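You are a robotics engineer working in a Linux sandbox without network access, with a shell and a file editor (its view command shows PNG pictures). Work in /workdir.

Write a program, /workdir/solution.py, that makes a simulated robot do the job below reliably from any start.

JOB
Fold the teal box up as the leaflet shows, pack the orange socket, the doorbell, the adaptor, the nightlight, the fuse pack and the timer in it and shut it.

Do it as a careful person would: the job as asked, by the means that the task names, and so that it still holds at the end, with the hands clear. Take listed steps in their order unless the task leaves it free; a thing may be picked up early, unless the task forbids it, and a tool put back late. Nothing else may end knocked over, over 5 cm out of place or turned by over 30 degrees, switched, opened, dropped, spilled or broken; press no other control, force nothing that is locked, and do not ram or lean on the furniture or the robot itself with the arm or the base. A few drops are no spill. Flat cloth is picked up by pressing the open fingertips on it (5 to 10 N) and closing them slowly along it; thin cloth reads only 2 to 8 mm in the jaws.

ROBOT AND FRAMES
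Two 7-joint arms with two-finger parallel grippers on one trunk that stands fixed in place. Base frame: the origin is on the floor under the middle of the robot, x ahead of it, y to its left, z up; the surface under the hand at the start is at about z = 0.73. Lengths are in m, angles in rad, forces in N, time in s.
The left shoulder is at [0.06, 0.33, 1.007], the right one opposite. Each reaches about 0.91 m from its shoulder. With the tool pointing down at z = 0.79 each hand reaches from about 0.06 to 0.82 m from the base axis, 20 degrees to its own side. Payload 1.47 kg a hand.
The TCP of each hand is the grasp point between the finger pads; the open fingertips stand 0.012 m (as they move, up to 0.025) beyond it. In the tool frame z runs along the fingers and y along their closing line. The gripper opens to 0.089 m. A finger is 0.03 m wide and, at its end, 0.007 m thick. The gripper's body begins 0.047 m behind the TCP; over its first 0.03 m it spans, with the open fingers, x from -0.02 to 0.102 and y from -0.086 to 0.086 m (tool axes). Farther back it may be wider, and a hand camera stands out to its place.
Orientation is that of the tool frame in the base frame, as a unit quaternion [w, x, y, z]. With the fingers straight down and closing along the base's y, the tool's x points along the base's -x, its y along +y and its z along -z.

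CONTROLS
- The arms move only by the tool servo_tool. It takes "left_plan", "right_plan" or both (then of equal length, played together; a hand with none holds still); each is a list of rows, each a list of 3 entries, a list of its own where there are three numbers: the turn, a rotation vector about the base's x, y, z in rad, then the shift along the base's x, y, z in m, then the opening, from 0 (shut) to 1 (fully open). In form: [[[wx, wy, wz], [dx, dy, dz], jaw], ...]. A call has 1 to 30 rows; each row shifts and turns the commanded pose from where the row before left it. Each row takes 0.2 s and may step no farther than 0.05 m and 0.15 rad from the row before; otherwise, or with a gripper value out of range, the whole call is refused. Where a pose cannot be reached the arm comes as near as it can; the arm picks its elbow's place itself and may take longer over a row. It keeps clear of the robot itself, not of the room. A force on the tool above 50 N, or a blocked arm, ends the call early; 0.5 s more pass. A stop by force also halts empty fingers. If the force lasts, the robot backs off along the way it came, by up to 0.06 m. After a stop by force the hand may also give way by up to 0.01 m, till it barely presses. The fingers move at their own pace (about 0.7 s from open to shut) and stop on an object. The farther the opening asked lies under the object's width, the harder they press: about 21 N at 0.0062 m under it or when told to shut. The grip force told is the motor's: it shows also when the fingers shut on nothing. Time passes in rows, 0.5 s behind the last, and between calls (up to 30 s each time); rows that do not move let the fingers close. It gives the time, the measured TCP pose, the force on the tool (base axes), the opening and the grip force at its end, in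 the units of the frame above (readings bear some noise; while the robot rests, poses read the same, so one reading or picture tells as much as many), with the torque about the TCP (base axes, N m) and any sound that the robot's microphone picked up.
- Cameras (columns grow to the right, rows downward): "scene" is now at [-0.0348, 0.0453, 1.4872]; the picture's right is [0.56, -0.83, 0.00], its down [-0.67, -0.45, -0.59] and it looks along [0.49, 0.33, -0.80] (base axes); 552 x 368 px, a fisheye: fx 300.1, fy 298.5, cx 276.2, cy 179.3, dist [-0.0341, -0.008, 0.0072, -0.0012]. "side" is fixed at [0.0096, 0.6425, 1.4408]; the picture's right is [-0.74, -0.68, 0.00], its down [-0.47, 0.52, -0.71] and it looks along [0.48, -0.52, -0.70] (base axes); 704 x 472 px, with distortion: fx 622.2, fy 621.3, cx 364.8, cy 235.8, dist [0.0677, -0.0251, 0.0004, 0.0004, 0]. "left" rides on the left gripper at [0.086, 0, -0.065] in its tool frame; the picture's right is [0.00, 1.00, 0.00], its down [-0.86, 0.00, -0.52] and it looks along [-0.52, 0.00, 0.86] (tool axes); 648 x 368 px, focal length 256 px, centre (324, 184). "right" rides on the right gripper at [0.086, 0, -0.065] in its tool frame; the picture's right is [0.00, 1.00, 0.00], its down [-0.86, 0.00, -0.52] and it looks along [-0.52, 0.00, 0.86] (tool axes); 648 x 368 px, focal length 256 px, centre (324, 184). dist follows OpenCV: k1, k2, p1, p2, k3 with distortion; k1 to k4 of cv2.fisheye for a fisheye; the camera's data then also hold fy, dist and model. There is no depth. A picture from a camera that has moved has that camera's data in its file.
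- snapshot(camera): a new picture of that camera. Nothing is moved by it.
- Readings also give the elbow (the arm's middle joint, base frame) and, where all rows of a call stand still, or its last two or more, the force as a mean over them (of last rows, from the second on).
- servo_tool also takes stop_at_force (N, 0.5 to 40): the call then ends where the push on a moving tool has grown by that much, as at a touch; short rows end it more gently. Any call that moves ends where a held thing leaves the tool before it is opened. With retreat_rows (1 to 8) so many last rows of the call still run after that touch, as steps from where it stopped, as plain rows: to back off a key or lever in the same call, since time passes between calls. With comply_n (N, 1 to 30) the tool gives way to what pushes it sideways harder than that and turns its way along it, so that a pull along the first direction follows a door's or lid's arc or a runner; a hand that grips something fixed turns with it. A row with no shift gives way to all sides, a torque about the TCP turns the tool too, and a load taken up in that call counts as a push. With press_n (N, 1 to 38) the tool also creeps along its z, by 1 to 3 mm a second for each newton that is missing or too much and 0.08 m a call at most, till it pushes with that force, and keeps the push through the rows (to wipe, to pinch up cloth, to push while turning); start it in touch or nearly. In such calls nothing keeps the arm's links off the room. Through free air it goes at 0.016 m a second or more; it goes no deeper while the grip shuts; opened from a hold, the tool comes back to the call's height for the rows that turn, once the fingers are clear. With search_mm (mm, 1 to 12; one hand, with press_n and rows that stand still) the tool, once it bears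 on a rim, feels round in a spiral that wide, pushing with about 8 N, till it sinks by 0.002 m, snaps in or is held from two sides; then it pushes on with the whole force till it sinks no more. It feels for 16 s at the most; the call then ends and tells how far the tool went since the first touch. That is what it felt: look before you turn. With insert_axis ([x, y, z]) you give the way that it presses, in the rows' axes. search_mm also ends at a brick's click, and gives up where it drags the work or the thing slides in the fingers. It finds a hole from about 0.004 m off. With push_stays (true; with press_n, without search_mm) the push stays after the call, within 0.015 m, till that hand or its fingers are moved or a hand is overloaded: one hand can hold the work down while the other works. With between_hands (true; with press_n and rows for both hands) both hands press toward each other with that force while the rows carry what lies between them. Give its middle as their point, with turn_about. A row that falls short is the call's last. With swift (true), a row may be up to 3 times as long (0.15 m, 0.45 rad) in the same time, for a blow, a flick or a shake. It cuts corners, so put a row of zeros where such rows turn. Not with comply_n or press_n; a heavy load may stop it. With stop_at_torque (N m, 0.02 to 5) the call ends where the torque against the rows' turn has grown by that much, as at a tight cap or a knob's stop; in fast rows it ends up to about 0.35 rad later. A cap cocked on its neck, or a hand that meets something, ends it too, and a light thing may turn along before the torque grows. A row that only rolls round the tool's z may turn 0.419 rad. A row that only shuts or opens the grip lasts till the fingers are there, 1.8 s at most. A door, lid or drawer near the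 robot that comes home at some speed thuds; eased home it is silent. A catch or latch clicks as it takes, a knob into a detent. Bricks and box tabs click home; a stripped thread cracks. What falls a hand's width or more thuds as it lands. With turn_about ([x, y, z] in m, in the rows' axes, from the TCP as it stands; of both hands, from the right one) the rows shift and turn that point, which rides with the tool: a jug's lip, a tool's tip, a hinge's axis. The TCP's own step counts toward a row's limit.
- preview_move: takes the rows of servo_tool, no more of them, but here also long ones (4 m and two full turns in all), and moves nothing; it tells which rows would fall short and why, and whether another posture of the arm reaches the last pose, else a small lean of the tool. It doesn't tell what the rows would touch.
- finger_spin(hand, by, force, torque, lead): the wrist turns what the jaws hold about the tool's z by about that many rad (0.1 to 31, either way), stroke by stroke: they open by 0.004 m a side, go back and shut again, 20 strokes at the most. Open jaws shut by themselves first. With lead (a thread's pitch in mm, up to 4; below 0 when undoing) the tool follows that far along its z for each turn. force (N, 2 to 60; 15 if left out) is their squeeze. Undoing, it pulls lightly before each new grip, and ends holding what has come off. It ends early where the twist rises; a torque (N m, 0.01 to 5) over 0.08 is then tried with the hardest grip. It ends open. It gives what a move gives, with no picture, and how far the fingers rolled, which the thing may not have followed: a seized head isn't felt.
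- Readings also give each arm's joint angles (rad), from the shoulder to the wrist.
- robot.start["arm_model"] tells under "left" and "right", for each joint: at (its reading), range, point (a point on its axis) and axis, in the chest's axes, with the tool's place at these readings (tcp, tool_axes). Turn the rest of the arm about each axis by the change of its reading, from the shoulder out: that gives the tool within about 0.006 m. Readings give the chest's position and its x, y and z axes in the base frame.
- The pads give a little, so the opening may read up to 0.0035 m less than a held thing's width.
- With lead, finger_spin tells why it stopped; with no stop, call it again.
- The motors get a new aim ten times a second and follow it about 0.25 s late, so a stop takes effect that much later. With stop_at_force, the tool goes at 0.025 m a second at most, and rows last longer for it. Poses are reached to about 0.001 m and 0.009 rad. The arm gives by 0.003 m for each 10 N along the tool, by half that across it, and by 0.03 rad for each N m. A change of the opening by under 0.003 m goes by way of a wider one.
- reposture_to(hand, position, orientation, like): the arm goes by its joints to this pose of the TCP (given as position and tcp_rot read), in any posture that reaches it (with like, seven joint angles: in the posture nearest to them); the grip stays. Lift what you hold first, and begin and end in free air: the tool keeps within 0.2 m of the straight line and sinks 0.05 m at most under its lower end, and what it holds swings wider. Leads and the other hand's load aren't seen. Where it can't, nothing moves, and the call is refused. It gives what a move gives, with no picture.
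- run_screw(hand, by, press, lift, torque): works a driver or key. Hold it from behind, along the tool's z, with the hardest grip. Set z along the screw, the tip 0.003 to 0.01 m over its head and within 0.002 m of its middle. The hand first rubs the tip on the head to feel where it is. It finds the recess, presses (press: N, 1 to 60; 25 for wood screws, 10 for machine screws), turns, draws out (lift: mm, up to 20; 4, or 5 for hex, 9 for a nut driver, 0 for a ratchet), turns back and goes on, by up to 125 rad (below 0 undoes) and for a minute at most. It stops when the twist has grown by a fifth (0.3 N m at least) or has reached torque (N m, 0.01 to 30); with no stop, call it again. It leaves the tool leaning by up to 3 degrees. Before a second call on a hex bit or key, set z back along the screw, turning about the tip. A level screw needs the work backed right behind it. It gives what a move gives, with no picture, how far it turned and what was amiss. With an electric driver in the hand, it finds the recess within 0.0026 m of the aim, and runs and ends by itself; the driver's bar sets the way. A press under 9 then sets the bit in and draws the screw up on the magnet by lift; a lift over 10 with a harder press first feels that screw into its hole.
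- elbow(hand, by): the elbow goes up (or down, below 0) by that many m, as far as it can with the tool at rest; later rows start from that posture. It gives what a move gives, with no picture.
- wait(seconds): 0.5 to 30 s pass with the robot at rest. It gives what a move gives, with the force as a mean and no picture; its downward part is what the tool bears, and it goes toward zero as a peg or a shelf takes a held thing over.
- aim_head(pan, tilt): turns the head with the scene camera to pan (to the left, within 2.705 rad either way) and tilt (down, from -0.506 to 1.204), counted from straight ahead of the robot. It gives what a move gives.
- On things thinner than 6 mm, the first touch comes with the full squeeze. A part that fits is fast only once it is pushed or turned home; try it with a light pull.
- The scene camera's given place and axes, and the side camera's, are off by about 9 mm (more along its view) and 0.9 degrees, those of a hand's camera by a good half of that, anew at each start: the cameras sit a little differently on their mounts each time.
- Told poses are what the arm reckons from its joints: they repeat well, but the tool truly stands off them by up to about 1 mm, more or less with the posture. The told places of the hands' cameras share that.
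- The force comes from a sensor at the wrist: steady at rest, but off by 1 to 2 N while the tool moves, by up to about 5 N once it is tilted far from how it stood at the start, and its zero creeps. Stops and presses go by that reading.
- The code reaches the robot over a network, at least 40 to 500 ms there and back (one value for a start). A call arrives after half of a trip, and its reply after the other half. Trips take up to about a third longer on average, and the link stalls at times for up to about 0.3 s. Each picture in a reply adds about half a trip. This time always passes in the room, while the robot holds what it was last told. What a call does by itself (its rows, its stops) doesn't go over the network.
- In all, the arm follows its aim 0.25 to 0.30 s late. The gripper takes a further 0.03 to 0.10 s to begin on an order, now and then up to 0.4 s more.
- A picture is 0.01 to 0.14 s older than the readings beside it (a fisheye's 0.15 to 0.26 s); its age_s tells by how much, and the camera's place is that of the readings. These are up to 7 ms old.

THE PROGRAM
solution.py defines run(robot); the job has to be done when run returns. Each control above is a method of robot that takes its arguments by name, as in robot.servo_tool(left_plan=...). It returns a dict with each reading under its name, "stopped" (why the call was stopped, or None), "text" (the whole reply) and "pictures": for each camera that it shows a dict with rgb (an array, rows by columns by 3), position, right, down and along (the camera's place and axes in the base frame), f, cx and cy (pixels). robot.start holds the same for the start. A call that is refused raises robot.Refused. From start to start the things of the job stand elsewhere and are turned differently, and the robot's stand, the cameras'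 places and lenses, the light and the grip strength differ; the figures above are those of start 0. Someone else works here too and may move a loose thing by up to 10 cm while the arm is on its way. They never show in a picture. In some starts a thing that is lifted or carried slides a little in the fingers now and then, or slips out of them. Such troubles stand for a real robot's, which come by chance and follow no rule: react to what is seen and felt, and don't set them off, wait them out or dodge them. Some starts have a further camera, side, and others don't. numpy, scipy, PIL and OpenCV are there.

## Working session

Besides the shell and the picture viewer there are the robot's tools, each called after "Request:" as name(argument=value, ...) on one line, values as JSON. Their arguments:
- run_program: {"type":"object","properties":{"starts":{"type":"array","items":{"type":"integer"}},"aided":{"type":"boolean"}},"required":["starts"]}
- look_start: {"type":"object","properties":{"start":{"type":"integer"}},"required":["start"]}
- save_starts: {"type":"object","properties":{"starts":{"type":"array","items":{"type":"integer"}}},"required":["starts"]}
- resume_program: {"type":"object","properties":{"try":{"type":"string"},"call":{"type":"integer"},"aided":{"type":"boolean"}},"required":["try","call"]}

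Start 0 reads:
time_s: 0.0
left_position: [0.4418, 0.4639, 1.0111]
left_tcp_rot: [0.0, -0.001, 1.0, 0.0]
left_ft_force: [0.0, 0.0, 0.0]
left_torque: [0.0, 0.0, 0.0]
left_finger_gap: 0.0888
left_gripper_force: 0.1
left_joint angles: [-0.784, -0.265, 0.403, 2.166, 0.108, 1.223, 2.71]
left_elbow: [0.0529, 0.2941, 1.3021]
right_position: [0.4544, 0.0873, 1.0168]
right_tcp_rot: [0.0, -0.001, 1.0, 0.0]
right_ft_force: [0.0, 0.0, 0.0]
right_torque: [0.0, 0.0, 0.0]
right_finger_gap: 0.0888
right_gripper_force: 0.0
right_joint angles: [0.742, 0.34, 0.089, 1.461, -0.03, 1.342, -2.309]
right_elbow: [0.165, -0.227, 1.2659]
chest position: [0.0001, -0.0, 1.007]
chest axes: [[1.0, 0.0004, 0.0], [-0.0004, 1.0, 0.0], [0.0, 0.0, 1.0]]
head pan, tilt: [0.593, 0.935]
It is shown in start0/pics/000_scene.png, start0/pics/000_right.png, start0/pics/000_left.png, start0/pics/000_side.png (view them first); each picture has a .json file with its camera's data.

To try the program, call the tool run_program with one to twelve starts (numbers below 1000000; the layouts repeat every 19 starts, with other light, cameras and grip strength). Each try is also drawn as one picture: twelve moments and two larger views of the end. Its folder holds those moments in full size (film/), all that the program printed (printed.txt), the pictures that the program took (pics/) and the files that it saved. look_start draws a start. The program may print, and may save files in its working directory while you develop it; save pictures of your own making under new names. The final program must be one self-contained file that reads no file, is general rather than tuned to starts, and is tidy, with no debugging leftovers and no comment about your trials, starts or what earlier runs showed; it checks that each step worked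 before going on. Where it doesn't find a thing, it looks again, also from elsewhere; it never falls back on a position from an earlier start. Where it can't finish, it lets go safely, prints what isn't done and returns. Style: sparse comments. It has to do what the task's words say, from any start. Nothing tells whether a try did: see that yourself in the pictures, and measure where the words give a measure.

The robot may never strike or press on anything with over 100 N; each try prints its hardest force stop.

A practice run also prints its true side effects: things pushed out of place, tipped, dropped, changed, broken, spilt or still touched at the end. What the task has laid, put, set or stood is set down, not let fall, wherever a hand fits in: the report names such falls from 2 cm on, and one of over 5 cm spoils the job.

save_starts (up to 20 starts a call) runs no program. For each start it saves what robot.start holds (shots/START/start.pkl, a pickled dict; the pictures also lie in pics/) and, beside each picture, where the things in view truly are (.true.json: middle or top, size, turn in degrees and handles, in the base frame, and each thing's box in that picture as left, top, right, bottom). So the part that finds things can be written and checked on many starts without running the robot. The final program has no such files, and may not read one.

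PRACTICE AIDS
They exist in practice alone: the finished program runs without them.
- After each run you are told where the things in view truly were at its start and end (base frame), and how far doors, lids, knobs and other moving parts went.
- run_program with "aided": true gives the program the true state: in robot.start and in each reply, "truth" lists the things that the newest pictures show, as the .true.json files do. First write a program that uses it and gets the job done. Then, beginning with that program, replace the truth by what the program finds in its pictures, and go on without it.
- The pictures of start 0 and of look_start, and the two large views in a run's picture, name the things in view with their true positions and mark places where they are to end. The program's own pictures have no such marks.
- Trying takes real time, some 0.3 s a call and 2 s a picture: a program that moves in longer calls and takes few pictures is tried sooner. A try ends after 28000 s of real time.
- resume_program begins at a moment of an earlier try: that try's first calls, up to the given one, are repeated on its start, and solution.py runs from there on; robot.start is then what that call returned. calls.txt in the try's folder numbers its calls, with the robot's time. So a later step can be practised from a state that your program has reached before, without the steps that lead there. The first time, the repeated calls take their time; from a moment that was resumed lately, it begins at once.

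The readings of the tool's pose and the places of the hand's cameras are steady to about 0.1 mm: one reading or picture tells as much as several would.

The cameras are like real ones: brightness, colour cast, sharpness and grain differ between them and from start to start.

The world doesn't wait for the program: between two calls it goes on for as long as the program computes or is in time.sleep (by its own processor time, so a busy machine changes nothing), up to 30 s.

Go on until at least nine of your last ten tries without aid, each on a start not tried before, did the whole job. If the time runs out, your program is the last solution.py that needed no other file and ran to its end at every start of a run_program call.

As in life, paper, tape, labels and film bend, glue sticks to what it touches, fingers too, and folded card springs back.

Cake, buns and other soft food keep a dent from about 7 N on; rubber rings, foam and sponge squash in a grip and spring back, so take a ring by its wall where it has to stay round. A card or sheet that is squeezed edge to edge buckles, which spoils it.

```bash
cd /workdir; ls -laR . | head -50; nproc; free -g; python3 -c "import numpy, scipy, cv2, PIL; print(numpy.__version__, scipy.__version__, cv2.__version__, PIL.__version__)"; for f in start0/pics/*.json; do echo $f; cat $f; echo; done
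```

```text
.:
total 16
drwxr-xr-x  4 agent agent 4096 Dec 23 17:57 .
drwxr-xr-x 22 root  root  4096 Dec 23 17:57 ..
drwxr-xr-x  2 agent agent 4096 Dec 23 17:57 pics
drwxr-xr-x  3 agent agent 4096 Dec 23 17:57 start0

./pics:
total 8
drwxr-xr-x 2 agent agent 4096 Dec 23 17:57 .
drwxr-xr-x 4 agent agent 4096 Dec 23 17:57 ..

./start0:
total 12
drwxr-xr-x 3 agent agent 4096 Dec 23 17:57 .
drwxr-xr-x 4 agent agent 4096 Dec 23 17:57 ..
drwxr-xr-x 2 agent agent 4096 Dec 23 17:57 pics

./start0/pics:
total 1620
drwxr-xr-x 2 agent agent   4096 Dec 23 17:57 .
drwxr-xr-x 3 agent agent   4096 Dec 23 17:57 ..
-rw-r--r-- 1 agent agent    195 Jan  1  1970 000_left.json
-rw-r--r-- 1 agent agent 361810 Jan  1  1970 000_left.png
-rw-r--r-- 1 agent agent    196 Jan  1  1970 000_right.json
-rw-r--r-- 1 agent agent 385008 Jan  1  1970 000_right.png
-rw-r--r-- 1 agent agent    275 Jan  1  1970 000_scene.json
-rw-r--r-- 1 agent agent 343434 Jan  1  1970 000_scene.png
-rw-r--r-- 1 agent agent    277 Jan  1  1970 000_side.json
-rw-r--r-- 1 agent agent 538082 Jan  1  1970 000_side.png
2
               total        used        free      shared  buff/cache   available
Mem:               3           0           3           0           0           3
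Swap:              0           0           0
2.3.5 1.16.1 4.12.0 12.3.0
start0/pics/000_left.json
{"position": [0.3563, 0.4636, 1.0756], "right": [-0.001, 1.0, -0.0003], "down": [0.8569, 0.0011, 0.5154], "along": [0.5154, 0.0003, -0.8569], "f": 256.2, "cx": 324.0, "cy": 184.0, "age_s": 0.048}
start0/pics/000_right.json
{"position": [0.3683, 0.0875, 1.0809], "right": [-0.0013, 1.0, -0.0002], "down": [0.8569, 0.0013, 0.5154], "along": [0.5154, 0.0004, -0.8569], "f": 256.2, "cx": 324.0, "cy": 184.0, "age_s": 0.031}
start0/pics/000_scene.json
{"position": [-0.0348, 0.0453, 1.4872], "right": [0.5596, -0.8287, 0.0], "down": [-0.6669, -0.4503, -0.5937], "along": [0.492, 0.3323, -0.8047], "f": 300.1, "cx": 276.2, "cy": 179.3, "fy": 298.5, "dist": [-0.0341, -0.008, 0.0072, -0.0012], "model": "fisheye", "age_s": 0.203}
start0/pics/000_side.json
{"position": [0.0096, 0.6425, 1.4408], "right": [-0.7371, -0.6758, 0.0], "down": [-0.4748, 0.5178, -0.7116], "along": [0.4809, -0.5245, -0.7025], "f": 622.2, "cx": 364.8, "cy": 235.8, "fy": 621.3, "dist": [0.0677, -0.0251, 0.0004, 0.0004, 0], "model": "radial", "age_s": 0.035}
```

View /workdir/start0/pics/000_scene.png

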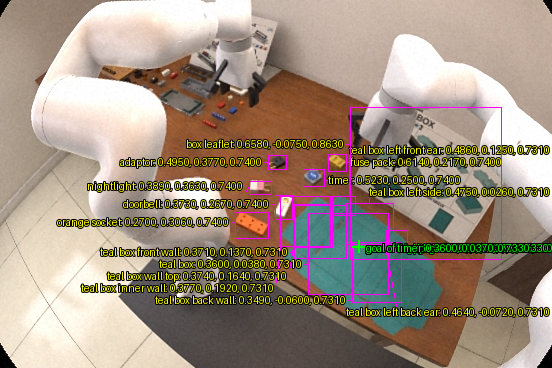

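View /workdir/start0/pics/000_right.png

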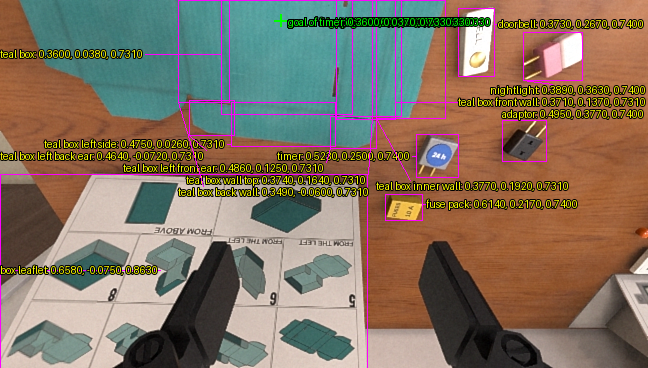

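View /workdir/start0/pics/000_left.png

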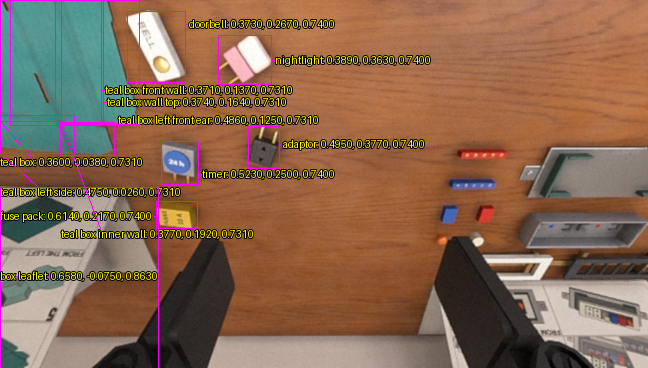

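View /workdir/start0/pics/000_side.png

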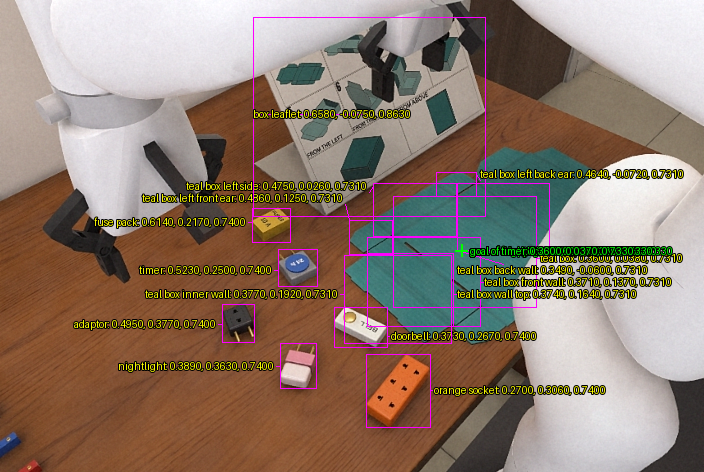

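Request:
save_starts(starts=[0,1,2,3,4,5,6,7,8,9,10,11,12,13,14,15,16,17,18])

```text
shots/0: start.pkl, pics/000_scene.true.json, pics/000_right.true.json, pics/000_left.true.json, pics/000_side.true.json
shots/1: start.pkl, pics/000_scene.true.json, pics/000_right.true.json, pics/000_left.true.json, pics/000_side.true.json
shots/2: start.pkl, pics/000_scene.true.json, pics/000_right.true.json, pics/000_left.true.json, pics/000_side.true.json
shots/3: start.pkl, pics/000_scene.true.json, pics/000_right.true.json, pics/000_left.true.json, pics/000_side.true.json
shots/4: start.pkl, pics/000_scene.true.json, pics/000_right.true.json, pics/000_left.true.json, pics/000_side.true.json
shots/5: start.pkl, pics/000_scene.true.json, pics/000_right.true.json, pics/000_left.true.json, pics/000_side.true.json
shots/6: start.pkl, pics/000_scene.true.json, pics/000_right.true.json, pics/000_left.true.json, pics/000_side.true.json
shots/7: start.pkl, pics/000_scene.true.json, pics/000_right.true.json, pics/000_left.true.json, pics/000_side.true.json
shots/8: start.pkl, pics/000_scene.true.json, pics/000_right.true.json, pics/000_left.true.json, pics/000_side.true.json
shots/9: start.pkl, pics/000_scene.true.json, pics/000_right.true.json, pics/000_left.true.json, pics/000_side.true.json
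shots/10: start.pkl, pics/000_scene.true.json, pics/000_right.true.json, pics/000_left.true.json, pics/000_side.true.json
shots/11: start.pkl, pics/000_scene.true.json, pics/000_right.true.json, pics/000_left.true.json, pics/000_side.true.json
shots/12: start.pkl, pics/000_scene.true.json, pics/000_right.true.json, pics/000_left.true.json, pics/000_side.true.json
shots/13: start.pkl, pics/000_scene.true.json, pics/000_right.true.json, pics/000_left.true.json, pics/000_side.true.json
shots/14: start.pkl, pics/000_scene.true.json, pics/000_right.true.json, pics/000_left.true.json, pics/000_side.true.json
shots/15: start.pkl, pics/000_scene.true.json, pics/000_right.true.json, pics/000_left.true.json, pics/000_side.true.json
shots/16: start.pkl, pics/000_scene.true.json, pics/000_right.true.json, pics/000_left.true.json, pics/000_side.true.json
shots/17: start.pkl, pics/000_scene.true.json, pics/000_right.true.json, pics/000_left.true.json, pics/000_side.true.json
shots/18: start.pkl, pics/000_scene.true.json, pics/000_right.true.json, pics/000_left.true.json, pics/000_side.true.json
```

```bash
cd /workdir; ls shots/0 shots/0/pics; cat shots/0/pics/000_scene.true.json | python3 -m json.tool --compact | sed 's/},{/},\n{/g'; python3 -c "
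import pickle
d=pickle.load(open('shots/0/start.pkl','rb'))
for k,v in d.items():
    if k=='pictures':
        for c,p in v.items(): print(c,{kk:(vv.shape if kk=='rgb' else vv) for kk,vv in p.items()})
    else: print(k,repr(v))
"
```

```text
shots/0:
pics
start.pkl

shots/0/pics:
000_left.json
000_left.png
000_left.true.json
000_right.json
000_right.png
000_right.true.json
000_scene.json
000_scene.png
000_scene.true.json
000_side.json
000_side.png
000_side.true.json
{"time_s":0.0,"things":[{"name":"teal box","centre":[0.36,0.038,0.731],"size":[0.183,0.148,0.003],"yaw":174.0,"tilt":0,"foot_top_z":[0.73,0.733],"box":[308,213,388,294]},
{"name":"orange socket","centre":[0.27,0.306,0.74],"size":[0.09,0.037,0.021],"yaw":-83.0,"tilt":0,"foot_top_z":[0.73,0.751],"box":[235,212,268,238]},
{"name":"teal box inside","top":[0.36,0.037,0.733],"size":[0.156,0.111],"yaw":174.0},
{"name":"doorbell","centre":[0.373,0.267,0.74],"size":[0.068,0.03,0.02],"yaw":12.0,"tilt":0,"foot_top_z":[0.73,0.75],"box":[275,195,292,219]},
{"name":"adaptor","centre":[0.495,0.377,0.74],"size":[0.034,0.054,0.02],"yaw":-111.0,"tilt":0,"foot_top_z":[0.73,0.75],"box":[268,155,286,169]},
{"name":"nightlight","centre":[0.389,0.363,0.74],"size":[0.036,0.06,0.02],"yaw":30.0,"tilt":0,"foot_top_z":[0.73,0.75],"box":[249,181,271,194]},
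{"name":"fuse pack","centre":[0.614,0.217,0.74],"size":[0.034,0.05,0.02],"yaw":171.0,"tilt":0,"foot_top_z":[0.73,0.75],"box":[328,154,346,171]},
{"name":"timer","centre":[0.523,0.25,0.74],"size":[0.044,0.062,0.021],"yaw":76.0,"tilt":0,"foot_top_z":[0.73,0.751],"box":[303,169,324,186]},
{"name":"teal box left front ear","centre":[0.486,0.125,0.731],"handles":[[0.479,0.149,0.731]],"moves":"turns","axis":[0.99,-0.11,0.0],"pivot":[0.484,0.096,0.731],"now":-0.0,"shut_open":[90.0,0.0],"box":[332,196,355,215]},
{"name":"teal box left side","centre":[0.475,0.026,0.731],"moves":"turns","axis":[-0.11,-0.99,0.0],"pivot":[0.451,0.028,0.731],"now":0.0,"shut_open":[90.0,0.0],"box":[346,203,393,244]},
{"name":"teal box front wall","centre":[0.371,0.137,0.731],"moves":"turns","axis":[0.99,-0.11,0.0],"pivot":[0.368,0.112,0.731],"now":-0.0,"shut_open":[90.0,0.0],"box":[294,205,346,258]},
{"name":"teal box wall top","centre":[0.374,0.164,0.731],"moves":"turns","axis":[0.99,-0.11,0.0],"pivot":[0.373,0.161,0.731],"now":-0.0,"shut_open":[90.0,0.0],"box":[293,204,332,247]},
{"name":"teal box inner wall","centre":[0.377,0.192,0.731],"handles":[[0.379,0.208,0.731]],"moves":"turns","axis":[0.99,-0.11,0.0],"pivot":[0.374,0.167,0.731],"now":-0.0,"shut_open":[90.0,0.0],"box":[280,196,330,246]},
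{"name":"box leaflet","centre":[0.658,-0.075,0.863],"size":[0.42,0.193,0.265],"yaw":-92.0,"tilt":0,"foot_top_z":[0.73,0.995],"box":[350,107,501,259]},
{"name":"teal box left back ear","centre":[0.464,-0.072,0.731],"handles":[[0.452,-0.092,0.731]],"moves":"turns","axis":[-0.99,0.11,0.0],"pivot":[0.468,-0.045,0.731],"now":0.0,"shut_open":[90.0,0.0],"box":[386,230,407,252]},
{"name":"teal box back wall","centre":[0.349,-0.06,0.731],"moves":"turns","axis":[-0.99,0.11,0.0],"pivot":[0.352,-0.035,0.731],"now":-0.0,"shut_open":[90.0,0.0],"box":[352,242,401,302]}]}
stopped None
text 'time_s: 0.0\nleft_position: [0.4418, 0.4639, 1.0111]\nleft_tcp_rot: [0.0, -0.001, 1.0, 0.0]\nleft_ft_force: [0.0, 0.0, 0.0]\nleft_torque: [0.0, 0.0, 0.0]\nleft_finger_gap: 0.0888\nleft_gripper_force: 0.1\nleft_joint angles: [-0.784, -0.265, 0.403, 2.166, 0.108, 1.223, 2.71]\nleft_elbow: [0.0529, 0.2941, 1.3021]\nright_position: [0.4544, 0.0873, 1.0168]\nright_tcp_rot: [0.0, -0.001, 1.0, 0.0]\nright_ft_force: [0.0, 0.0, 0.0]\nright_torque: [0.0, 0.0, 0.0]\nright_finger_gap: 0.0888\nright_gripper_force: 0.0\nright_joint angles: [0.742, 0.34, 0.089, 1.461, -0.03, 1.342, -2.309]\nright_elbow: [0.165, -0.227, 1.2659]\nchest position: [0.0001, -0.0, 1.007]\nchest axes: [[1.0, 0.0004, 0.0], [-0.0004, 1.0, 0.0], [0.0, 0.0, 1.0]]\nhead pan, tilt: [0.593, 0.935]'
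time_s 0.0
left_position [0.4418, 0.4639, 1.0111]
left_tcp_rot [0.0, -0.001, 1.0, 0.0]
left_ft_force [0.0, 0.0, 0.0]
left_torque [0.0, 0.0, 0.0]
left_finger_gap 0.0888
left_gripper_force 0.1
left_joint angles [-0.784, -0.265, 0.403, 2.166, 0.108, 1.223, 2.71]
left_elbow [0.0529, 0.2941, 1.3021]
right_position [0.4544, 0.0873, 1.0168]
right_tcp_rot [0.0, -0.001, 1.0, 0.0]
right_ft_force [0.0, 0.0, 0.0]
right_torque [0.0, 0.0, 0.0]
right_finger_gap 0.0888
right_gripper_force 0.0
right_joint angles [0.742, 0.34, 0.089, 1.461, -0.03, 1.342, -2.309]
right_elbow [0.165, -0.227, 1.2659]
chest position [0.0001, -0.0, 1.007]
chest axes [[1.0, 0.0004, 0.0], [-0.0004, 1.0, 0.0], [0.0, 0.0, 1.0]]
head pan, tilt [0.593, 0.935]
scene {'position': array([-0.0348,  0.0453,  1.4872]), 'right': array([ 0.5596, -0.8287,  0.    ]), 'down': array([-0.6669, -0.4503, -0.5937]), 'along': array([ 0.492 ,  0.3323, -0.8047]), 'f': 300.1, 'cx': 276.2, 'cy': 179.3, 'fy': 298.5, 'dist': array([-0.0341, -0.008 ,  0.0072, -0.0012]), 'model': 'fisheye', 'age_s': 0.203, 'rgb': (368, 552, 3)}
right {'position': array([0.3683, 0.0875, 1.0809]), 'right': array([-1.3e-03,  1.0e+00, -2.0e-04]), 'down': array([0.8569, 0.0013, 0.5154]), 'along': array([ 5.154e-01,  4.000e-04, -8.569e-01]), 'f': 256.2, 'cx': 324.0, 'cy': 184.0, 'age_s': 0.031, 'rgb': (368, 648, 3)}
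left {'position': array([0.3563, 0.4636, 1.0756]), 'right': array([-1.e-03,  1.e+00, -3.e-04]), 'down': array([0.8569, 0.0011, 0.5154]), 'along': array([ 5.154e-01,  3.000e-04, -8.569e-01]), 'f': 256.2, 'cx': 324.0, 'cy': 184.0, 'age_s': 0.048, 'rgb': (368, 648, 3)}
side {'position': array([0.0096, 0.6425, 1.4408]), 'right': array([-0.7371, -0.6758,  0.    ]), 'down': array([-0.4748,  0.5178, -0.7116]), 'along': array([ 0.4809, -0.5245, -0.7025]), 'f': 622.2, 'cx': 364.8, 'cy': 235.8, 'fy': 621.3, 'dist': array([ 0.0677, -0.0251,  0.0004,  0.0004,  0.    ]), 'model': 'radial', 'age_s': 0.035, 'rgb': (472, 704, 3)}
arm_model {'left': {'at': [-0.78348, -0.26459, 0.4023, 2.16526, 0.10908, 1.2233, 2.71119], 'range': [[-3.05433, 3.05433], [-2.02458, 2.05949], [-3.05433, 3.05433], [-0.05236, 3.15905], [-3.05433, 3.05433], [-1.65806, 3.10669], [-3.05433, 3.05433]], 'point': [[0.06, 0.33, 0.0], [0.06, 0.33, 0.0], [0.0057, 0.2759, 0.2828], [0.0533, 0.2943, 0.2954], [0.3731, 0.4321, 0.251], [0.3731, 0.4321, 0.251], [0.4421, 0.4639, 0.154]], 'axis': [[0.0, 0.0, -1.0], [-0.7058, 0.7085, 0.0], [0.1853, 0.1846, -0.9652], [-0.3817, 0.9186, 0.1024], [-0.854, -0.3929, 0.3411], [-0.4179, 0.9085, 0.0001], [0.0005, 0.0001, 1.0]], 'slides': [False, False, False, False, False, False, False], 'tcp': [0.4421, 0.4639, 0.0042], 'tool_axes': [[-1.0, -0.0007, 0.0005], [-0.0007, 1.0, -0.0001], [-0.0005, -0.0001, -1.0]]}, 'right': {'at': [0.74211, 0.34051, 0.08884, 1.46049, -0.03019, 1.34233, -2.30977], 'range': [[-3.05433, 3.05433], [-2.02458, 2.05949], [-3.05433, 3.05433], [-0.05236, 3.15905], [-3.05433, 3.05433], [-1.65806, 3.10669], [-3.05433, 3.05433]], 'point': [[0.06, -0.33, 0.0], [0.06, -0.33, 0.0], [0.1321, -0.2639, 0.2762], [0.1653, -0.2271, 0.2587], [0.4033, 0.0311, 0.2565], [0.4033, 0.0311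, 0.2565], [0.4545, 0.0873, 0.1594]], 'axis': [[0.0, 0.0, 1.0], [-0.6758, 0.7371, 0.0], [0.2462, 0.2257, 0.9426], [-0.7348, 0.6777, 0.0296], [0.6554, 0.7205, -0.2268], [-0.7397, 0.6729, 0.0001], [-0.0003, -0.0001, -1.0]], 'slides': [False, False, False, False, False, False, False], 'tcp': [0.4544, 0.0872, 0.0096], 'tool_axes': [[-1.0, -0.0008, 0.0003], [-0.0008, 1.0, -0.0001], [-0.0003, -0.0001, -1.0]]}}
```

```bash
cd /workdir; mkdir -p tmp; cat > tmp/m.py <<'E'
import pickle, numpy as np, cv2, json
from PIL import Image
ims=[]
for s in range(19):
    d=pickle.load(open(f'shots/{s}/start.pkl','rb'))
    im=d['pictures']['scene']['rgb'].copy()
    cv2.putText(im,str(s),(40,40),0,1,(255,0,0),2)
    ims.append(im)
    th={}
    for c in d['pictures']:
        for t in json.load(open(f'shots/{s}/pics/000_{c}.true.json'))['things']: th[t['name']]=t
    b=th['teal box']
    print(s,list(d['pictures']),'box',b['centre'],b['size'],b['yaw'],'leaf',th.get('box leaflet',{}).get('centre'),th.get('box leaflet',{}).get('yaw'),d['left_position'],d['right_position'],d['head pan, tilt'])
    for n in ['orange socket','doorbell','adaptor','nightlight','fuse pack','timer']:
        t=th.get(n)
        print('    ',n,t and (t['centre'],t['size'],t['yaw']))
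    if s<3: print(list(th))
ims.append(np.zeros_like(ims[0]))
for k in range(0,20,6):
    a=ims[k:k+6]
    while len(a)<6:a.append(ims[-1])
    Image.fromarray(np.vstack([np.hstack(a[:3]),np.hstack(a[3:])])).save(f'tmp/scenes{k}.png')
E
python3 tmp/m.py
```

```text
0 ['scene', 'right', 'left', 'side'] box [0.36, 0.038, 0.731] [0.183, 0.148, 0.003] 174.0 leaf [0.658, -0.075, 0.863] -92.0 [0.4418, 0.4639, 1.0111] [0.4544, 0.0873, 1.0168] [0.593, 0.935]
     orange socket ([0.27, 0.306, 0.74], [0.09, 0.037, 0.021], -83.0)
     doorbell ([0.373, 0.267, 0.74], [0.068, 0.03, 0.02], 12.0)
     adaptor ([0.495, 0.377, 0.74], [0.034, 0.054, 0.02], -111.0)
     nightlight ([0.389, 0.363, 0.74], [0.036, 0.06, 0.02], 30.0)
     fuse pack ([0.614, 0.217, 0.74], [0.034, 0.05, 0.02], 171.0)
     timer ([0.523, 0.25, 0.74], [0.044, 0.062, 0.021], 76.0)
['teal box', 'orange socket', 'teal box inside', 'doorbell', 'adaptor', 'nightlight', 'fuse pack', 'timer', 'teal box left front ear', 'teal box left side', 'teal box front wall', 'teal box wall top', 'teal box inner wall', 'box leaflet', 'teal box left back ear', 'teal box back wall']
1 ['scene', 'right', 'left', 'side'] box [0.466, -0.061, 0.731] [0.183, 0.148, 0.003] -180.0 leaf None None [0.4271, 0.4475, 1.0069] [0.4626, 0.0157, 1.0214] [0.775, 1.201]
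     orange socket ([0.256, 0.146, 0.74], [0.09, 0.037, 0.021], 95.0)
     doorbell ([0.585, 0.172, 0.74], [0.068, 0.03, 0.02], -174.0)
     adaptor ([0.315, 0.355, 0.74], [0.034, 0.054, 0.02], 157.0)
     nightlight ([0.612, 0.281, 0.74], [0.036, 0.06, 0.02], -25.0)
     fuse pack ([0.394, 0.261, 0.74], [0.034, 0.05, 0.02], -86.0)
     timer ([0.385, 0.186, 0.74], [0.044, 0.062, 0.021], -177.0)
['teal box', 'orange socket', 'teal box inside', 'doorbell', 'adaptor', 'nightlight', 'fuse pack', 'timer', 'teal box front wall', 'teal box wall top', 'teal box inner wall', 'teal box right front ear', 'teal box left front ear', 'teal box right side', 'teal box left side', 'teal box back wall']
2 ['scene', 'right', 'left', 'side'] box [0.483, -0.193, 0.731] [0.183, 0.148, 0.003] 179.0 leaf None None [0.4158, 0.2015, 1.0717] [0.4377, -0.1507, 1.0442] [-0.271, 1.077]
     orange socket ([0.496, 0.066, 0.74], [0.09, 0.037, 0.021], -170.0)
     doorbell ([0.564, 0.179, 0.74], [0.068, 0.03, 0.02], 115.0)
     adaptor ([0.726, 0.12, 0.74], [0.034, 0.054, 0.02], 20.0)
     nightlight ([0.711, -0.037, 0.74], [0.036, 0.06, 0.02], -155.0)
     fuse pack ([0.386, 0.167, 0.74], [0.034, 0.05, 0.02], 161.0)
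     timer ([0.611, 0.03, 0.74], [0.044, 0.062, 0.021], -99.0)
['teal box', 'orange socket', 'teal box inside', 'doorbell', 'adaptor', 'nightlight', 'fuse pack', 'timer', 'teal box front wall', 'teal box right side', 'teal box right front ear', 'teal box wall top', 'teal box inner wall', 'teal box back wall', 'teal box right back ear', 'teal box left side']
3 ['scene', 'right', 'left', 'side'] box [0.452, -0.196, 0.731] [0.183, 0.148, 0.003] -163.0 leaf None None [0.4927, 0.2058, 0.9888] [0.4246, -0.1841, 1.0207] [-0.026, 1.173]
     orange socket ([0.392, 0.067, 0.74], [0.09, 0.037, 0.021], 91.0)
     doorbell ([0.519, 0.03, 0.74], [0.068, 0.03, 0.02], 76.0)
     adaptor ([0.522, 0.115, 0.74], [0.034, 0.054, 0.02], -139.0)
     nightlight ([0.309, 0.106, 0.74], [0.036, 0.06, 0.02], 179.0)
     fuse pack ([0.646, 0.147, 0.74], [0.034, 0.05, 0.02], 70.0)
     timer ([0.631, -0.033, 0.74], [0.044, 0.062, 0.021], -97.0)
4 ['scene', 'right', 'left', 'side'] box [0.539, -0.127, 0.731] [0.183, 0.148, 0.003] 147.0 leaf None None [0.4845, 0.2246, 0.9804] [0.4443, -0.1293, 1.0619] [-0.215, 1.065]
     orange socket ([0.551, 0.262, 0.74], [0.09, 0.037, 0.021], -50.0)
     doorbell ([0.409, 0.042, 0.74], [0.068, 0.03, 0.02], -148.0)
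     adaptor ([0.755, 0.212, 0.74], [0.034, 0.054, 0.02], 138.0)
     nightlight ([0.673, 0.072, 0.74], [0.036, 0.06, 0.02], 28.0)
     fuse pack ([0.562, 0.125, 0.74], [0.034, 0.05, 0.02], -159.0)
     timer ([0.472, 0.143, 0.74], [0.044, 0.062, 0.021], 2.0)
5 ['scene', 'right', 'left', 'side'] box [0.459, -0.228, 0.731] [0.183, 0.148, 0.003] -148.0 leaf None None [0.4406, 0.1417, 1.0468] [0.4255, -0.1821, 1.0248] [-0.161, 0.965]
     orange socket ([0.62, 0.209, 0.74], [0.09, 0.037, 0.021], 11.0)
     doorbell ([0.399, 0.097, 0.74], [0.068, 0.03, 0.02], -127.0)
     adaptor ([0.619, 0.091, 0.74], [0.034, 0.054, 0.02], 102.0)
     nightlight ([0.35, -0.037, 0.74], [0.036, 0.06, 0.02], -87.0)
     fuse pack ([0.483, 0.017, 0.74], [0.034, 0.05, 0.02], -74.0)
     timer ([0.612, 0.003, 0.74], [0.044, 0.062, 0.021], 32.0)
6 ['scene', 'right', 'left', 'side'] box [0.382, -0.167, 0.731] [0.183, 0.148, 0.003] 179.0 leaf [0.714, -0.131, 0.863] -105.0 [0.388, 0.2518, 1.0714] [0.4553, -0.0837, 0.987] [-0.164, 1.04]
     orange socket ([0.26, 0.193, 0.74], [0.09, 0.037, 0.021], -70.0)
     doorbell ([0.545, 0.19, 0.74], [0.068, 0.03, 0.02], 46.0)
     adaptor ([0.508, 0.034, 0.74], [0.034, 0.054, 0.02], 57.0)
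     nightlight ([0.356, 0.257, 0.74], [0.036, 0.06, 0.02], 153.0)
     fuse pack ([0.456, 0.155, 0.74], [0.034, 0.05, 0.02], -68.0)
     timer ([0.368, 0.155, 0.74], [0.044, 0.062, 0.021], 133.0)
7 ['scene', 'right', 'left', 'side'] box [0.486, -0.064, 0.731] [0.183, 0.148, 0.003] -167.0 leaf None None [0.2462, 0.6847, 1.0414] [0.388, -0.0533, 1.0603] [0.281, 0.949]
     orange socket ([0.313, 0.351, 0.74], [0.09, 0.037, 0.021], -70.0)
     doorbell ([0.642, 0.293, 0.74], [0.068, 0.03, 0.02], -94.0)
     adaptor ([0.452, 0.156, 0.74], [0.034, 0.054, 0.02], 91.0)
     nightlight ([0.577, 0.421, 0.74], [0.036, 0.06, 0.02], -6.0)
     fuse pack ([0.498, 0.321, 0.74], [0.034, 0.05, 0.02], -10.0)
     timer ([0.527, 0.201, 0.74], [0.044, 0.062, 0.021], -22.0)
8 ['scene', 'right', 'left', 'side'] box [0.486, -0.101, 0.731] [0.183, 0.148, 0.003] -175.0 leaf None None [0.4665, 0.2877, 0.9961] [0.3795, -0.0958, 1.0691] [0.197, 0.932]
     orange socket ([0.351, 0.178, 0.74], [0.09, 0.037, 0.021], -78.0)
     doorbell ([0.589, 0.111, 0.74], [0.068, 0.03, 0.02], -89.0)
     adaptor ([0.427, 0.145, 0.74], [0.034, 0.054, 0.02], 151.0)
     nightlight ([0.709, 0.194, 0.74], [0.036, 0.06, 0.02], -143.0)
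     fuse pack ([0.474, 0.288, 0.74], [0.034, 0.05, 0.02], -175.0)
     timer ([0.54, 0.338, 0.74], [0.044, 0.062, 0.021], 21.0)
9 ['scene', 'right', 'left', 'side'] box [0.422, -0.035, 0.731] [0.183, 0.148, 0.003] -175.0 leaf None None [0.4466, 0.4401, 1.0168] [0.4624, -0.0268, 1.0424] [0.272, 0.955]
     orange socket ([0.419, 0.262, 0.74], [0.09, 0.037, 0.021], -180.0)
     doorbell ([0.429, 0.384, 0.74], [0.068, 0.03, 0.02], -91.0)
     adaptor ([0.618, 0.311, 0.74], [0.034, 0.054, 0.02], -179.0)
     nightlight ([0.321, 0.336, 0.74], [0.036, 0.06, 0.02], 120.0)
     fuse pack ([0.469, 0.206, 0.74], [0.034, 0.05, 0.02], -88.0)
     timer ([0.543, 0.212, 0.74], [0.044, 0.062, 0.021], 88.0)
10 ['scene', 'right', 'left', 'side'] box [0.503, -0.128, 0.731] [0.183, 0.148, 0.003] 173.0 leaf None None [0.4062, 0.2215, 1.0718] [0.3869, -0.0611, 1.0694] [0.305, 0.74]
     orange socket ([0.591, 0.26, 0.74], [0.09, 0.037, 0.021], -87.0)
     doorbell ([0.399, 0.191, 0.74], [0.068, 0.03, 0.02], -49.0)
     adaptor ([0.675, 0.129, 0.74], [0.034, 0.054, 0.02], -55.0)
     nightlight ([0.5, 0.157, 0.74], [0.036, 0.06, 0.02], 149.0)
     fuse pack ([0.524, 0.28, 0.74], [0.034, 0.05, 0.02], 18.0)
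     timer ([0.578, 0.112, 0.74], [0.044, 0.062, 0.021], -17.0)
11 ['scene', 'right', 'left', 'side'] box [0.6, -0.181, 0.731] [0.183, 0.148, 0.003] -177.0 leaf None None [0.4554, 0.2771, 1.0529] [0.4258, -0.1807, 1.0129] [-0.047, 0.831]
     orange socket ([0.415, 0.0, 0.74], [0.09, 0.037, 0.021], 177.0)
     doorbell ([0.386, 0.141, 0.74], [0.068, 0.03, 0.02], -140.0)
     adaptor ([0.507, 0.117, 0.74], [0.034, 0.054, 0.02], -179.0)
     nightlight ([0.564, 0.226, 0.74], [0.036, 0.06, 0.02], 164.0)
     fuse pack ([0.462, 0.248, 0.74], [0.034, 0.05, 0.02], -18.0)
     timer ([0.645, 0.088, 0.74], [0.044, 0.062, 0.021], 168.0)
12 ['scene', 'right', 'left', 'side'] box [0.525, -0.052, 0.731] [0.183, 0.148, 0.003] -143.0 leaf None None [0.4961, 0.3151, 0.9939] [0.4818, -0.1003, 1.0157] [0.564, 1.201]
     orange socket ([0.406, 0.305, 0.74], [0.09, 0.037, 0.021], 152.0)
     doorbell ([0.426, 0.188, 0.74], [0.068, 0.03, 0.02], 75.0)
     adaptor ([0.531, 0.188, 0.74], [0.034, 0.054, 0.02], -94.0)
     nightlight ([0.677, 0.277, 0.74], [0.036, 0.06, 0.02], 83.0)
     fuse pack ([0.506, 0.318, 0.74], [0.034, 0.05, 0.02], -30.0)
     timer ([0.634, 0.158, 0.74], [0.044, 0.062, 0.021], -35.0)
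13 ['scene', 'right', 'left', 'side'] box [0.41, -0.159, 0.732] [0.183, 0.148, 0.003] -157.0 leaf None None [0.4877, 0.2165, 0.9884] [0.436, -0.1564, 1.006] [0.312, 1.089]
     orange socket ([0.334, 0.068, 0.74], [0.09, 0.037, 0.021], -52.0)
     doorbell ([0.49, 0.074, 0.74], [0.068, 0.03, 0.02], -61.0)
     adaptor ([0.481, 0.16, 0.74], [0.034, 0.054, 0.02], -17.0)
     nightlight ([0.54, 0.254, 0.74], [0.036, 0.06, 0.02], -79.0)
     fuse pack ([0.382, 0.199, 0.74], [0.034, 0.05, 0.02], 5.0)
     timer ([0.576, 0.052, 0.74], [0.044, 0.062, 0.021], 31.0)
14 ['scene', 'right', 'left', 'side'] box [0.446, -0.164, 0.731] [0.183, 0.148, 0.003] 167.0 leaf None None [0.411, 0.2118, 1.0707] [0.4469, -0.1197, 0.9847] [0.005, 0.812]
     orange socket ([0.497, 0.214, 0.74], [0.09, 0.037, 0.021], -79.0)
     doorbell ([0.391, 0.175, 0.74], [0.068, 0.03, 0.02], -14.0)
     adaptor ([0.555, 0.125, 0.74], [0.034, 0.054, 0.02], -80.0)
     nightlight ([0.326, 0.081, 0.74], [0.036, 0.06, 0.02], 151.0)
     fuse pack ([0.463, 0.102, 0.74], [0.034, 0.05, 0.02], 34.0)
     timer ([0.647, 0.193, 0.74], [0.044, 0.062, 0.021], -143.0)
15 ['scene', 'right', 'left', 'side'] box [0.343, -0.042, 0.731] [0.183, 0.148, 0.003] 171.0 leaf [0.706, -0.059, 0.863] -81.0 [0.498, 0.4032, 0.9974] [0.4611, -0.028, 0.9632] [0.508, 0.822]
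     orange socket ([0.301, 0.166, 0.743], [0.09, 0.037, 0.021], 61.0)
     doorbell ([0.36, 0.364, 0.74], [0.068, 0.03, 0.02], -77.0)
     adaptor ([0.226, 0.138, 0.74], [0.034, 0.054, 0.02], -162.0)
     nightlight ([0.5, 0.165, 0.74], [0.036, 0.06, 0.02], -63.0)
     fuse pack ([0.417, 0.244, 0.74], [0.034, 0.05, 0.02], -154.0)
     timer ([0.624, 0.22, 0.74], [0.044, 0.062, 0.021], 176.0)
16 ['scene', 'right', 'left', 'side'] box [0.402, 0.021, 0.731] [0.183, 0.148, 0.003] -154.0 leaf None None [0.4312, 0.4738, 1.0023] [0.3907, -0.0283, 1.0663] [0.452, 0.848]
     orange socket ([0.325, 0.209, 0.74], [0.09, 0.037, 0.021], -152.0)
     doorbell ([0.557, 0.164, 0.74], [0.068, 0.03, 0.02], -104.0)
     adaptor ([0.645, 0.248, 0.74], [0.034, 0.054, 0.02], 165.0)
     nightlight ([0.278, 0.352, 0.74], [0.036, 0.06, 0.02], 3.0)
     fuse pack ([0.504, 0.29, 0.74], [0.034, 0.05, 0.02], 30.0)
     timer ([0.438, 0.189, 0.743], [0.044, 0.062, 0.021], -67.0)
17 ['scene', 'right', 'left', 'side'] box [0.386, -0.214, 0.731] [0.183, 0.148, 0.003] 171.0 leaf None None [0.4096, 0.2151, 1.0711] [0.4205, -0.1933, 1.0107] [0.175, 1.098]
     orange socket ([0.26, -0.008, 0.74], [0.09, 0.037, 0.021], 7.0)
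     doorbell ([0.46, 0.031, 0.74], [0.068, 0.03, 0.02], 75.0)
     adaptor ([0.487, 0.135, 0.74], [0.034, 0.054, 0.02], 49.0)
     nightlight ([0.575, -0.054, 0.74], [0.036, 0.06, 0.02], -81.0)
     fuse pack ([0.525, 0.246, 0.74], [0.034, 0.05, 0.02], -121.0)
     timer ([0.327, 0.145, 0.74], [0.044, 0.062, 0.021], 136.0)
18 ['scene', 'right', 'left', 'side'] box [0.434, -0.07, 0.731] [0.183, 0.148, 0.003] 176.0 leaf None None [0.5285, 0.3419, 0.9753] [0.4601, -0.0504, 0.9657] [-0.087, 1.115]
     orange socket ([0.421, 0.162, 0.74], [0.09, 0.037, 0.021], 11.0)
     doorbell ([0.477, 0.298, 0.74], [0.068, 0.03, 0.02], -66.0)
     adaptor ([0.375, 0.316, 0.74], [0.034, 0.054, 0.02], 89.0)
     nightlight ([0.652, 0.225, 0.74], [0.036, 0.06, 0.02], -63.0)
     fuse pack ([0.553, 0.176, 0.74], [0.034, 0.05, 0.02], -64.0)
     timer ([0.663, 0.132, 0.74], [0.044, 0.062, 0.021], 130.0)
```

View /workdir/tmp/scenes0.png

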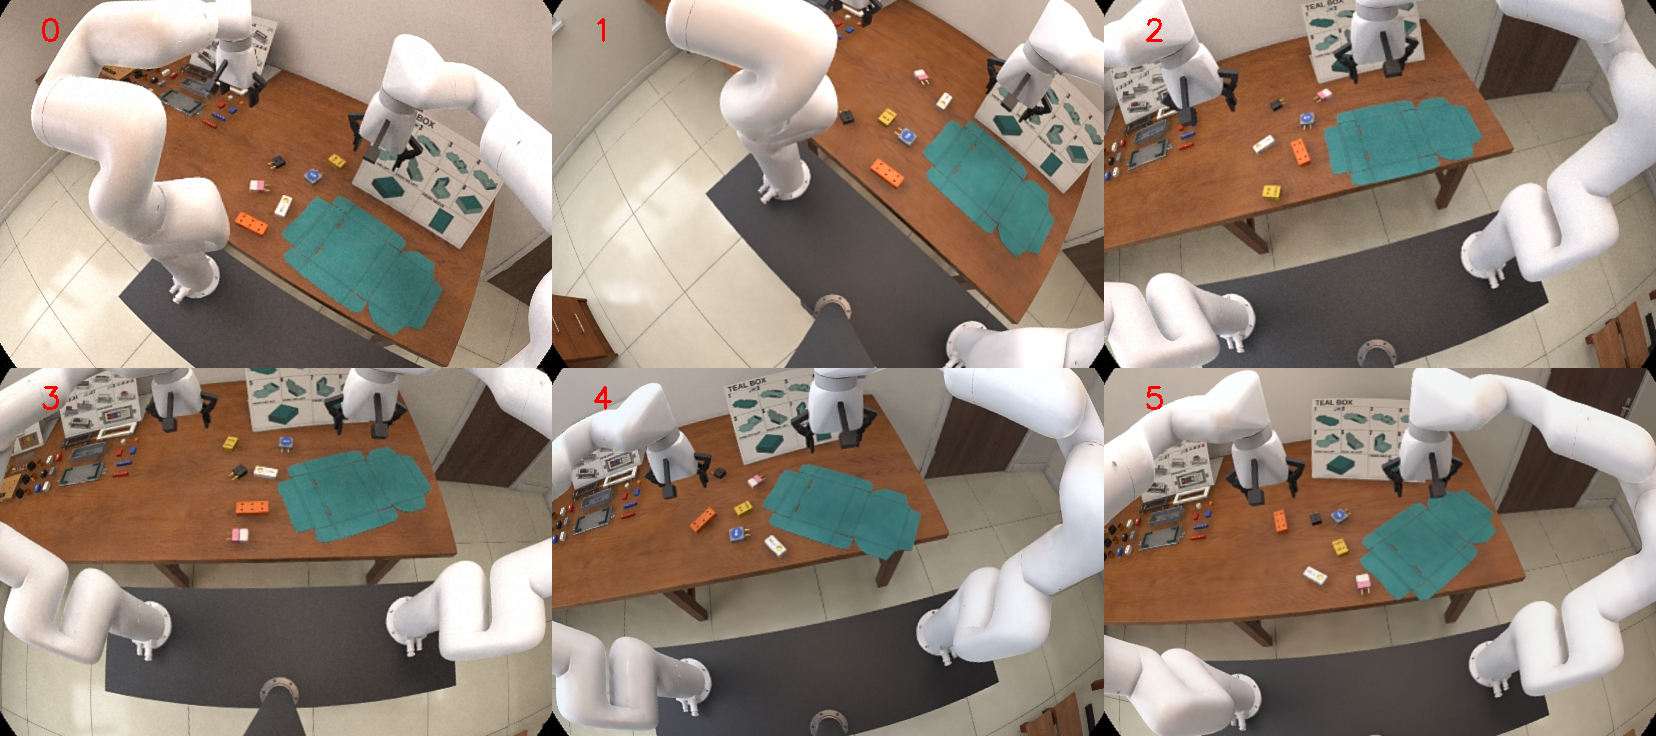

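View /workdir/tmp/scenes6.png

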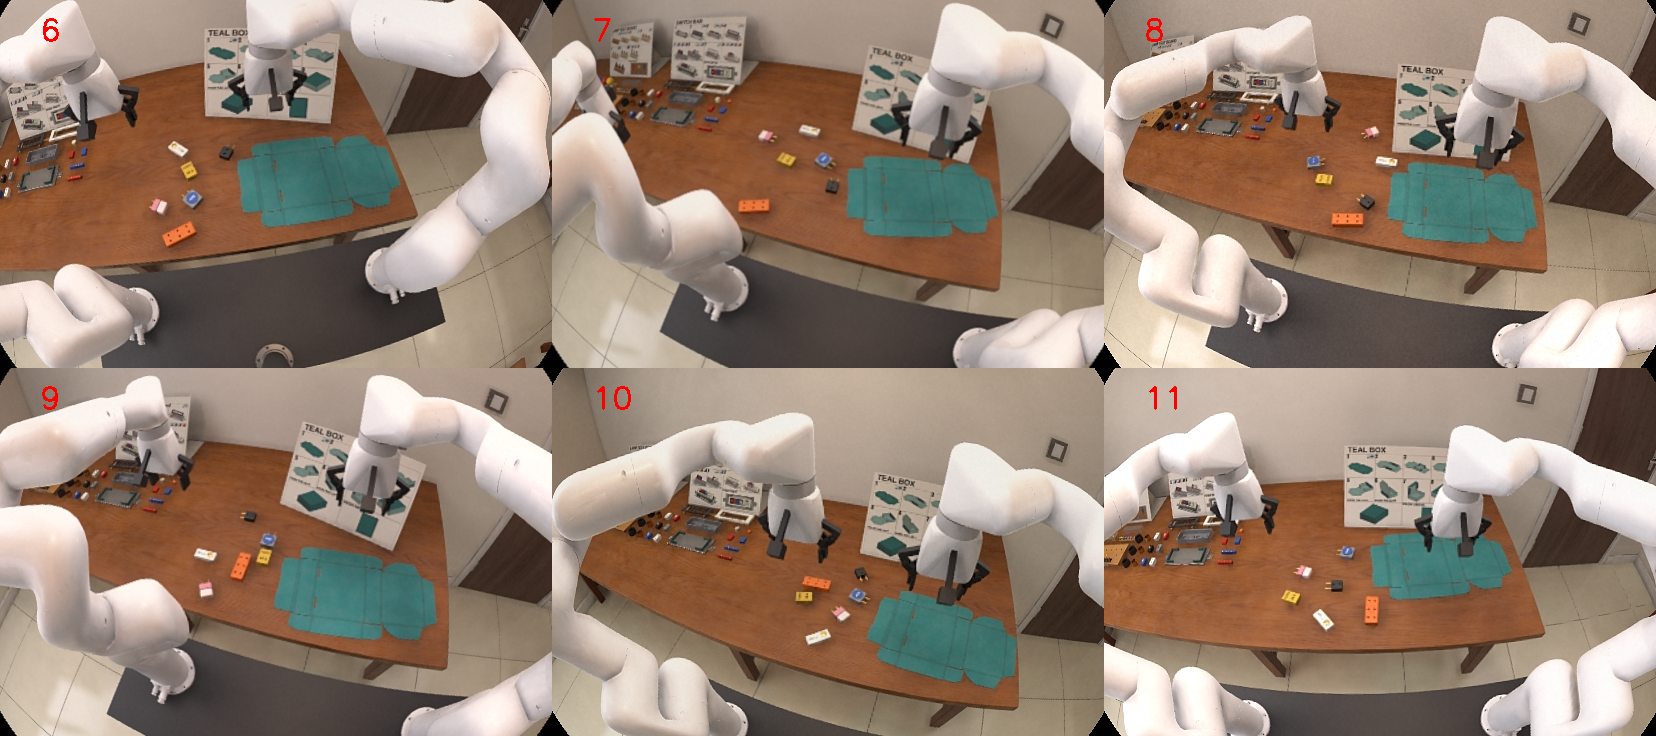

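View /workdir/tmp/scenes12.png

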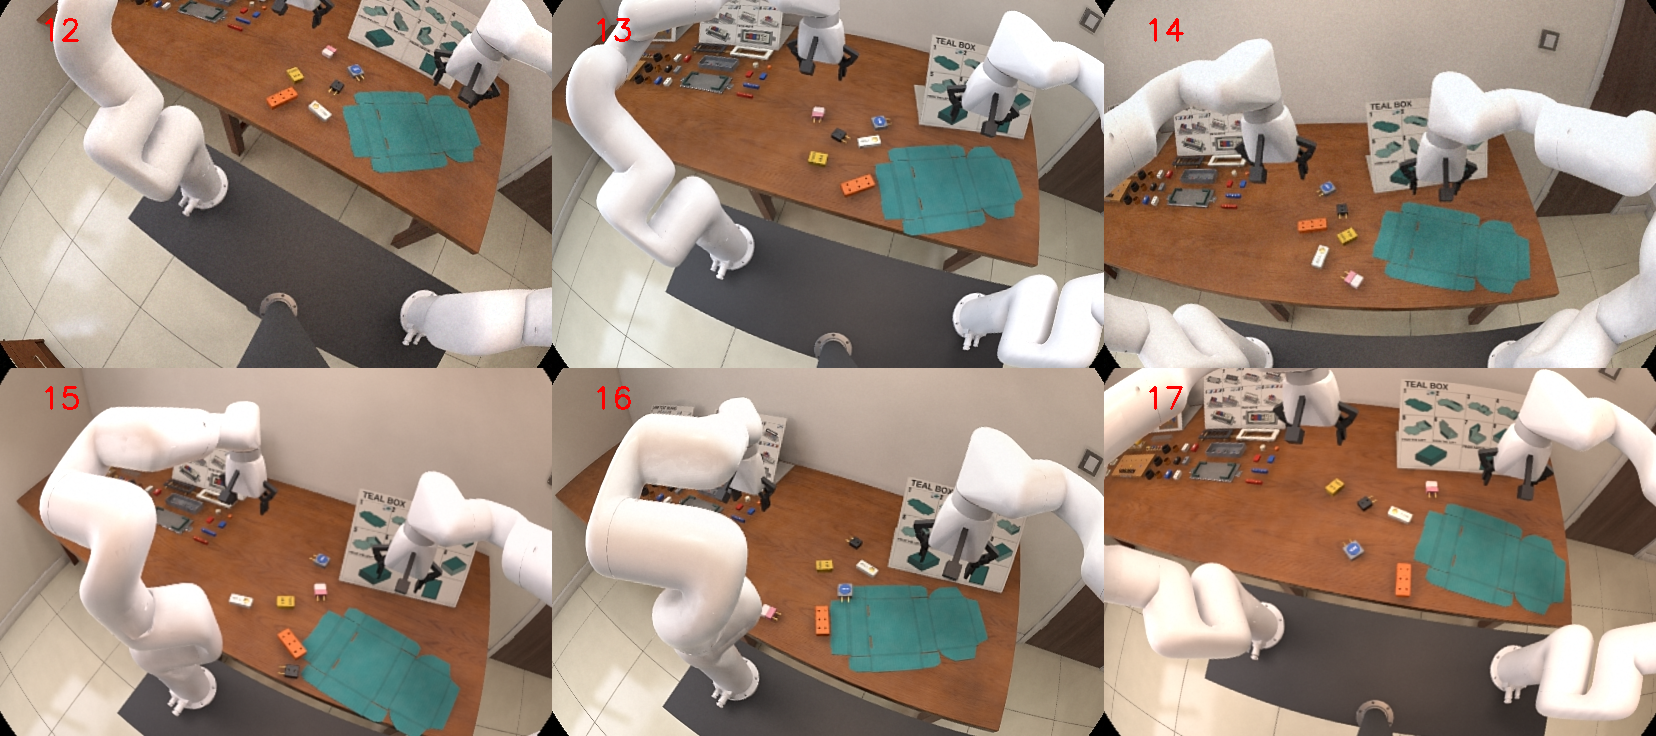

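```bash
cd /workdir; cat > solution.py <<'E'
import numpy as np, json
from scipy.spatial.transform import Rotation as Rot

def rot_of(q): return Rot.from_quat([q[1],q[2],q[3],q[0]]).as_matrix()
def move(robot, st, hand, p, R, jaw):
    p0=np.array(st[hand+'_position']); R0=rot_of(st[hand+'_tcp_rot'])
    w=Rot.from_matrix(R@R0.T).as_rotvec(); d=np.array(p)-p0
    n=int(max(1,np.ceil(np.linalg.norm(w)/0.14),np.ceil(np.linalg.norm(d)/0.04)))
    rows=[[list(w/n),list(d/n),jaw] for _ in range(n)]+[[[0,0,0],[0,0,0],jaw]]*2
    r=robot.servo_tool(**{hand+'_plan':rows})
    print(r['text']); print(list(r['pictures']))
    return r
def run(robot):
    st=robot.start
    for t in st['truth']: print(t)
    D=np.diag([-1.,1,-1])
    cam=np.array([0.086,0,-0.065])
    # leaflet
    R=Rot.from_rotvec([0,-0.55,0]).as_matrix()@D
    for y,z in [(0.03,0.99),(-0.075,0.99),(-0.18,0.99),(-0.18,0.92),(-0.075,0.92),(0.03,0.92)]:
        c=np.array([0.48-(0.99-z)*0.4,y,z])
        st=move(robot,st,'right',c-R@cam,R,1.0)
        r=robot.snapshot(camera='right')
    R=Rot.from_rotvec([0,0.54,0]).as_matrix()@D
    for c in [(0.36,-0.03,1.1),(0.37,0.12,0.93),(0.355,0.0,0.93),(0.34,-0.16,0.93)]:
        st=move(robot,st,'right',np.array(c)-R@cam,R,1.0)
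        r=robot.snapshot(camera='right')
        print(r.keys())
        for t in r['truth']: print(t)
E
```

```text
(no output)
```

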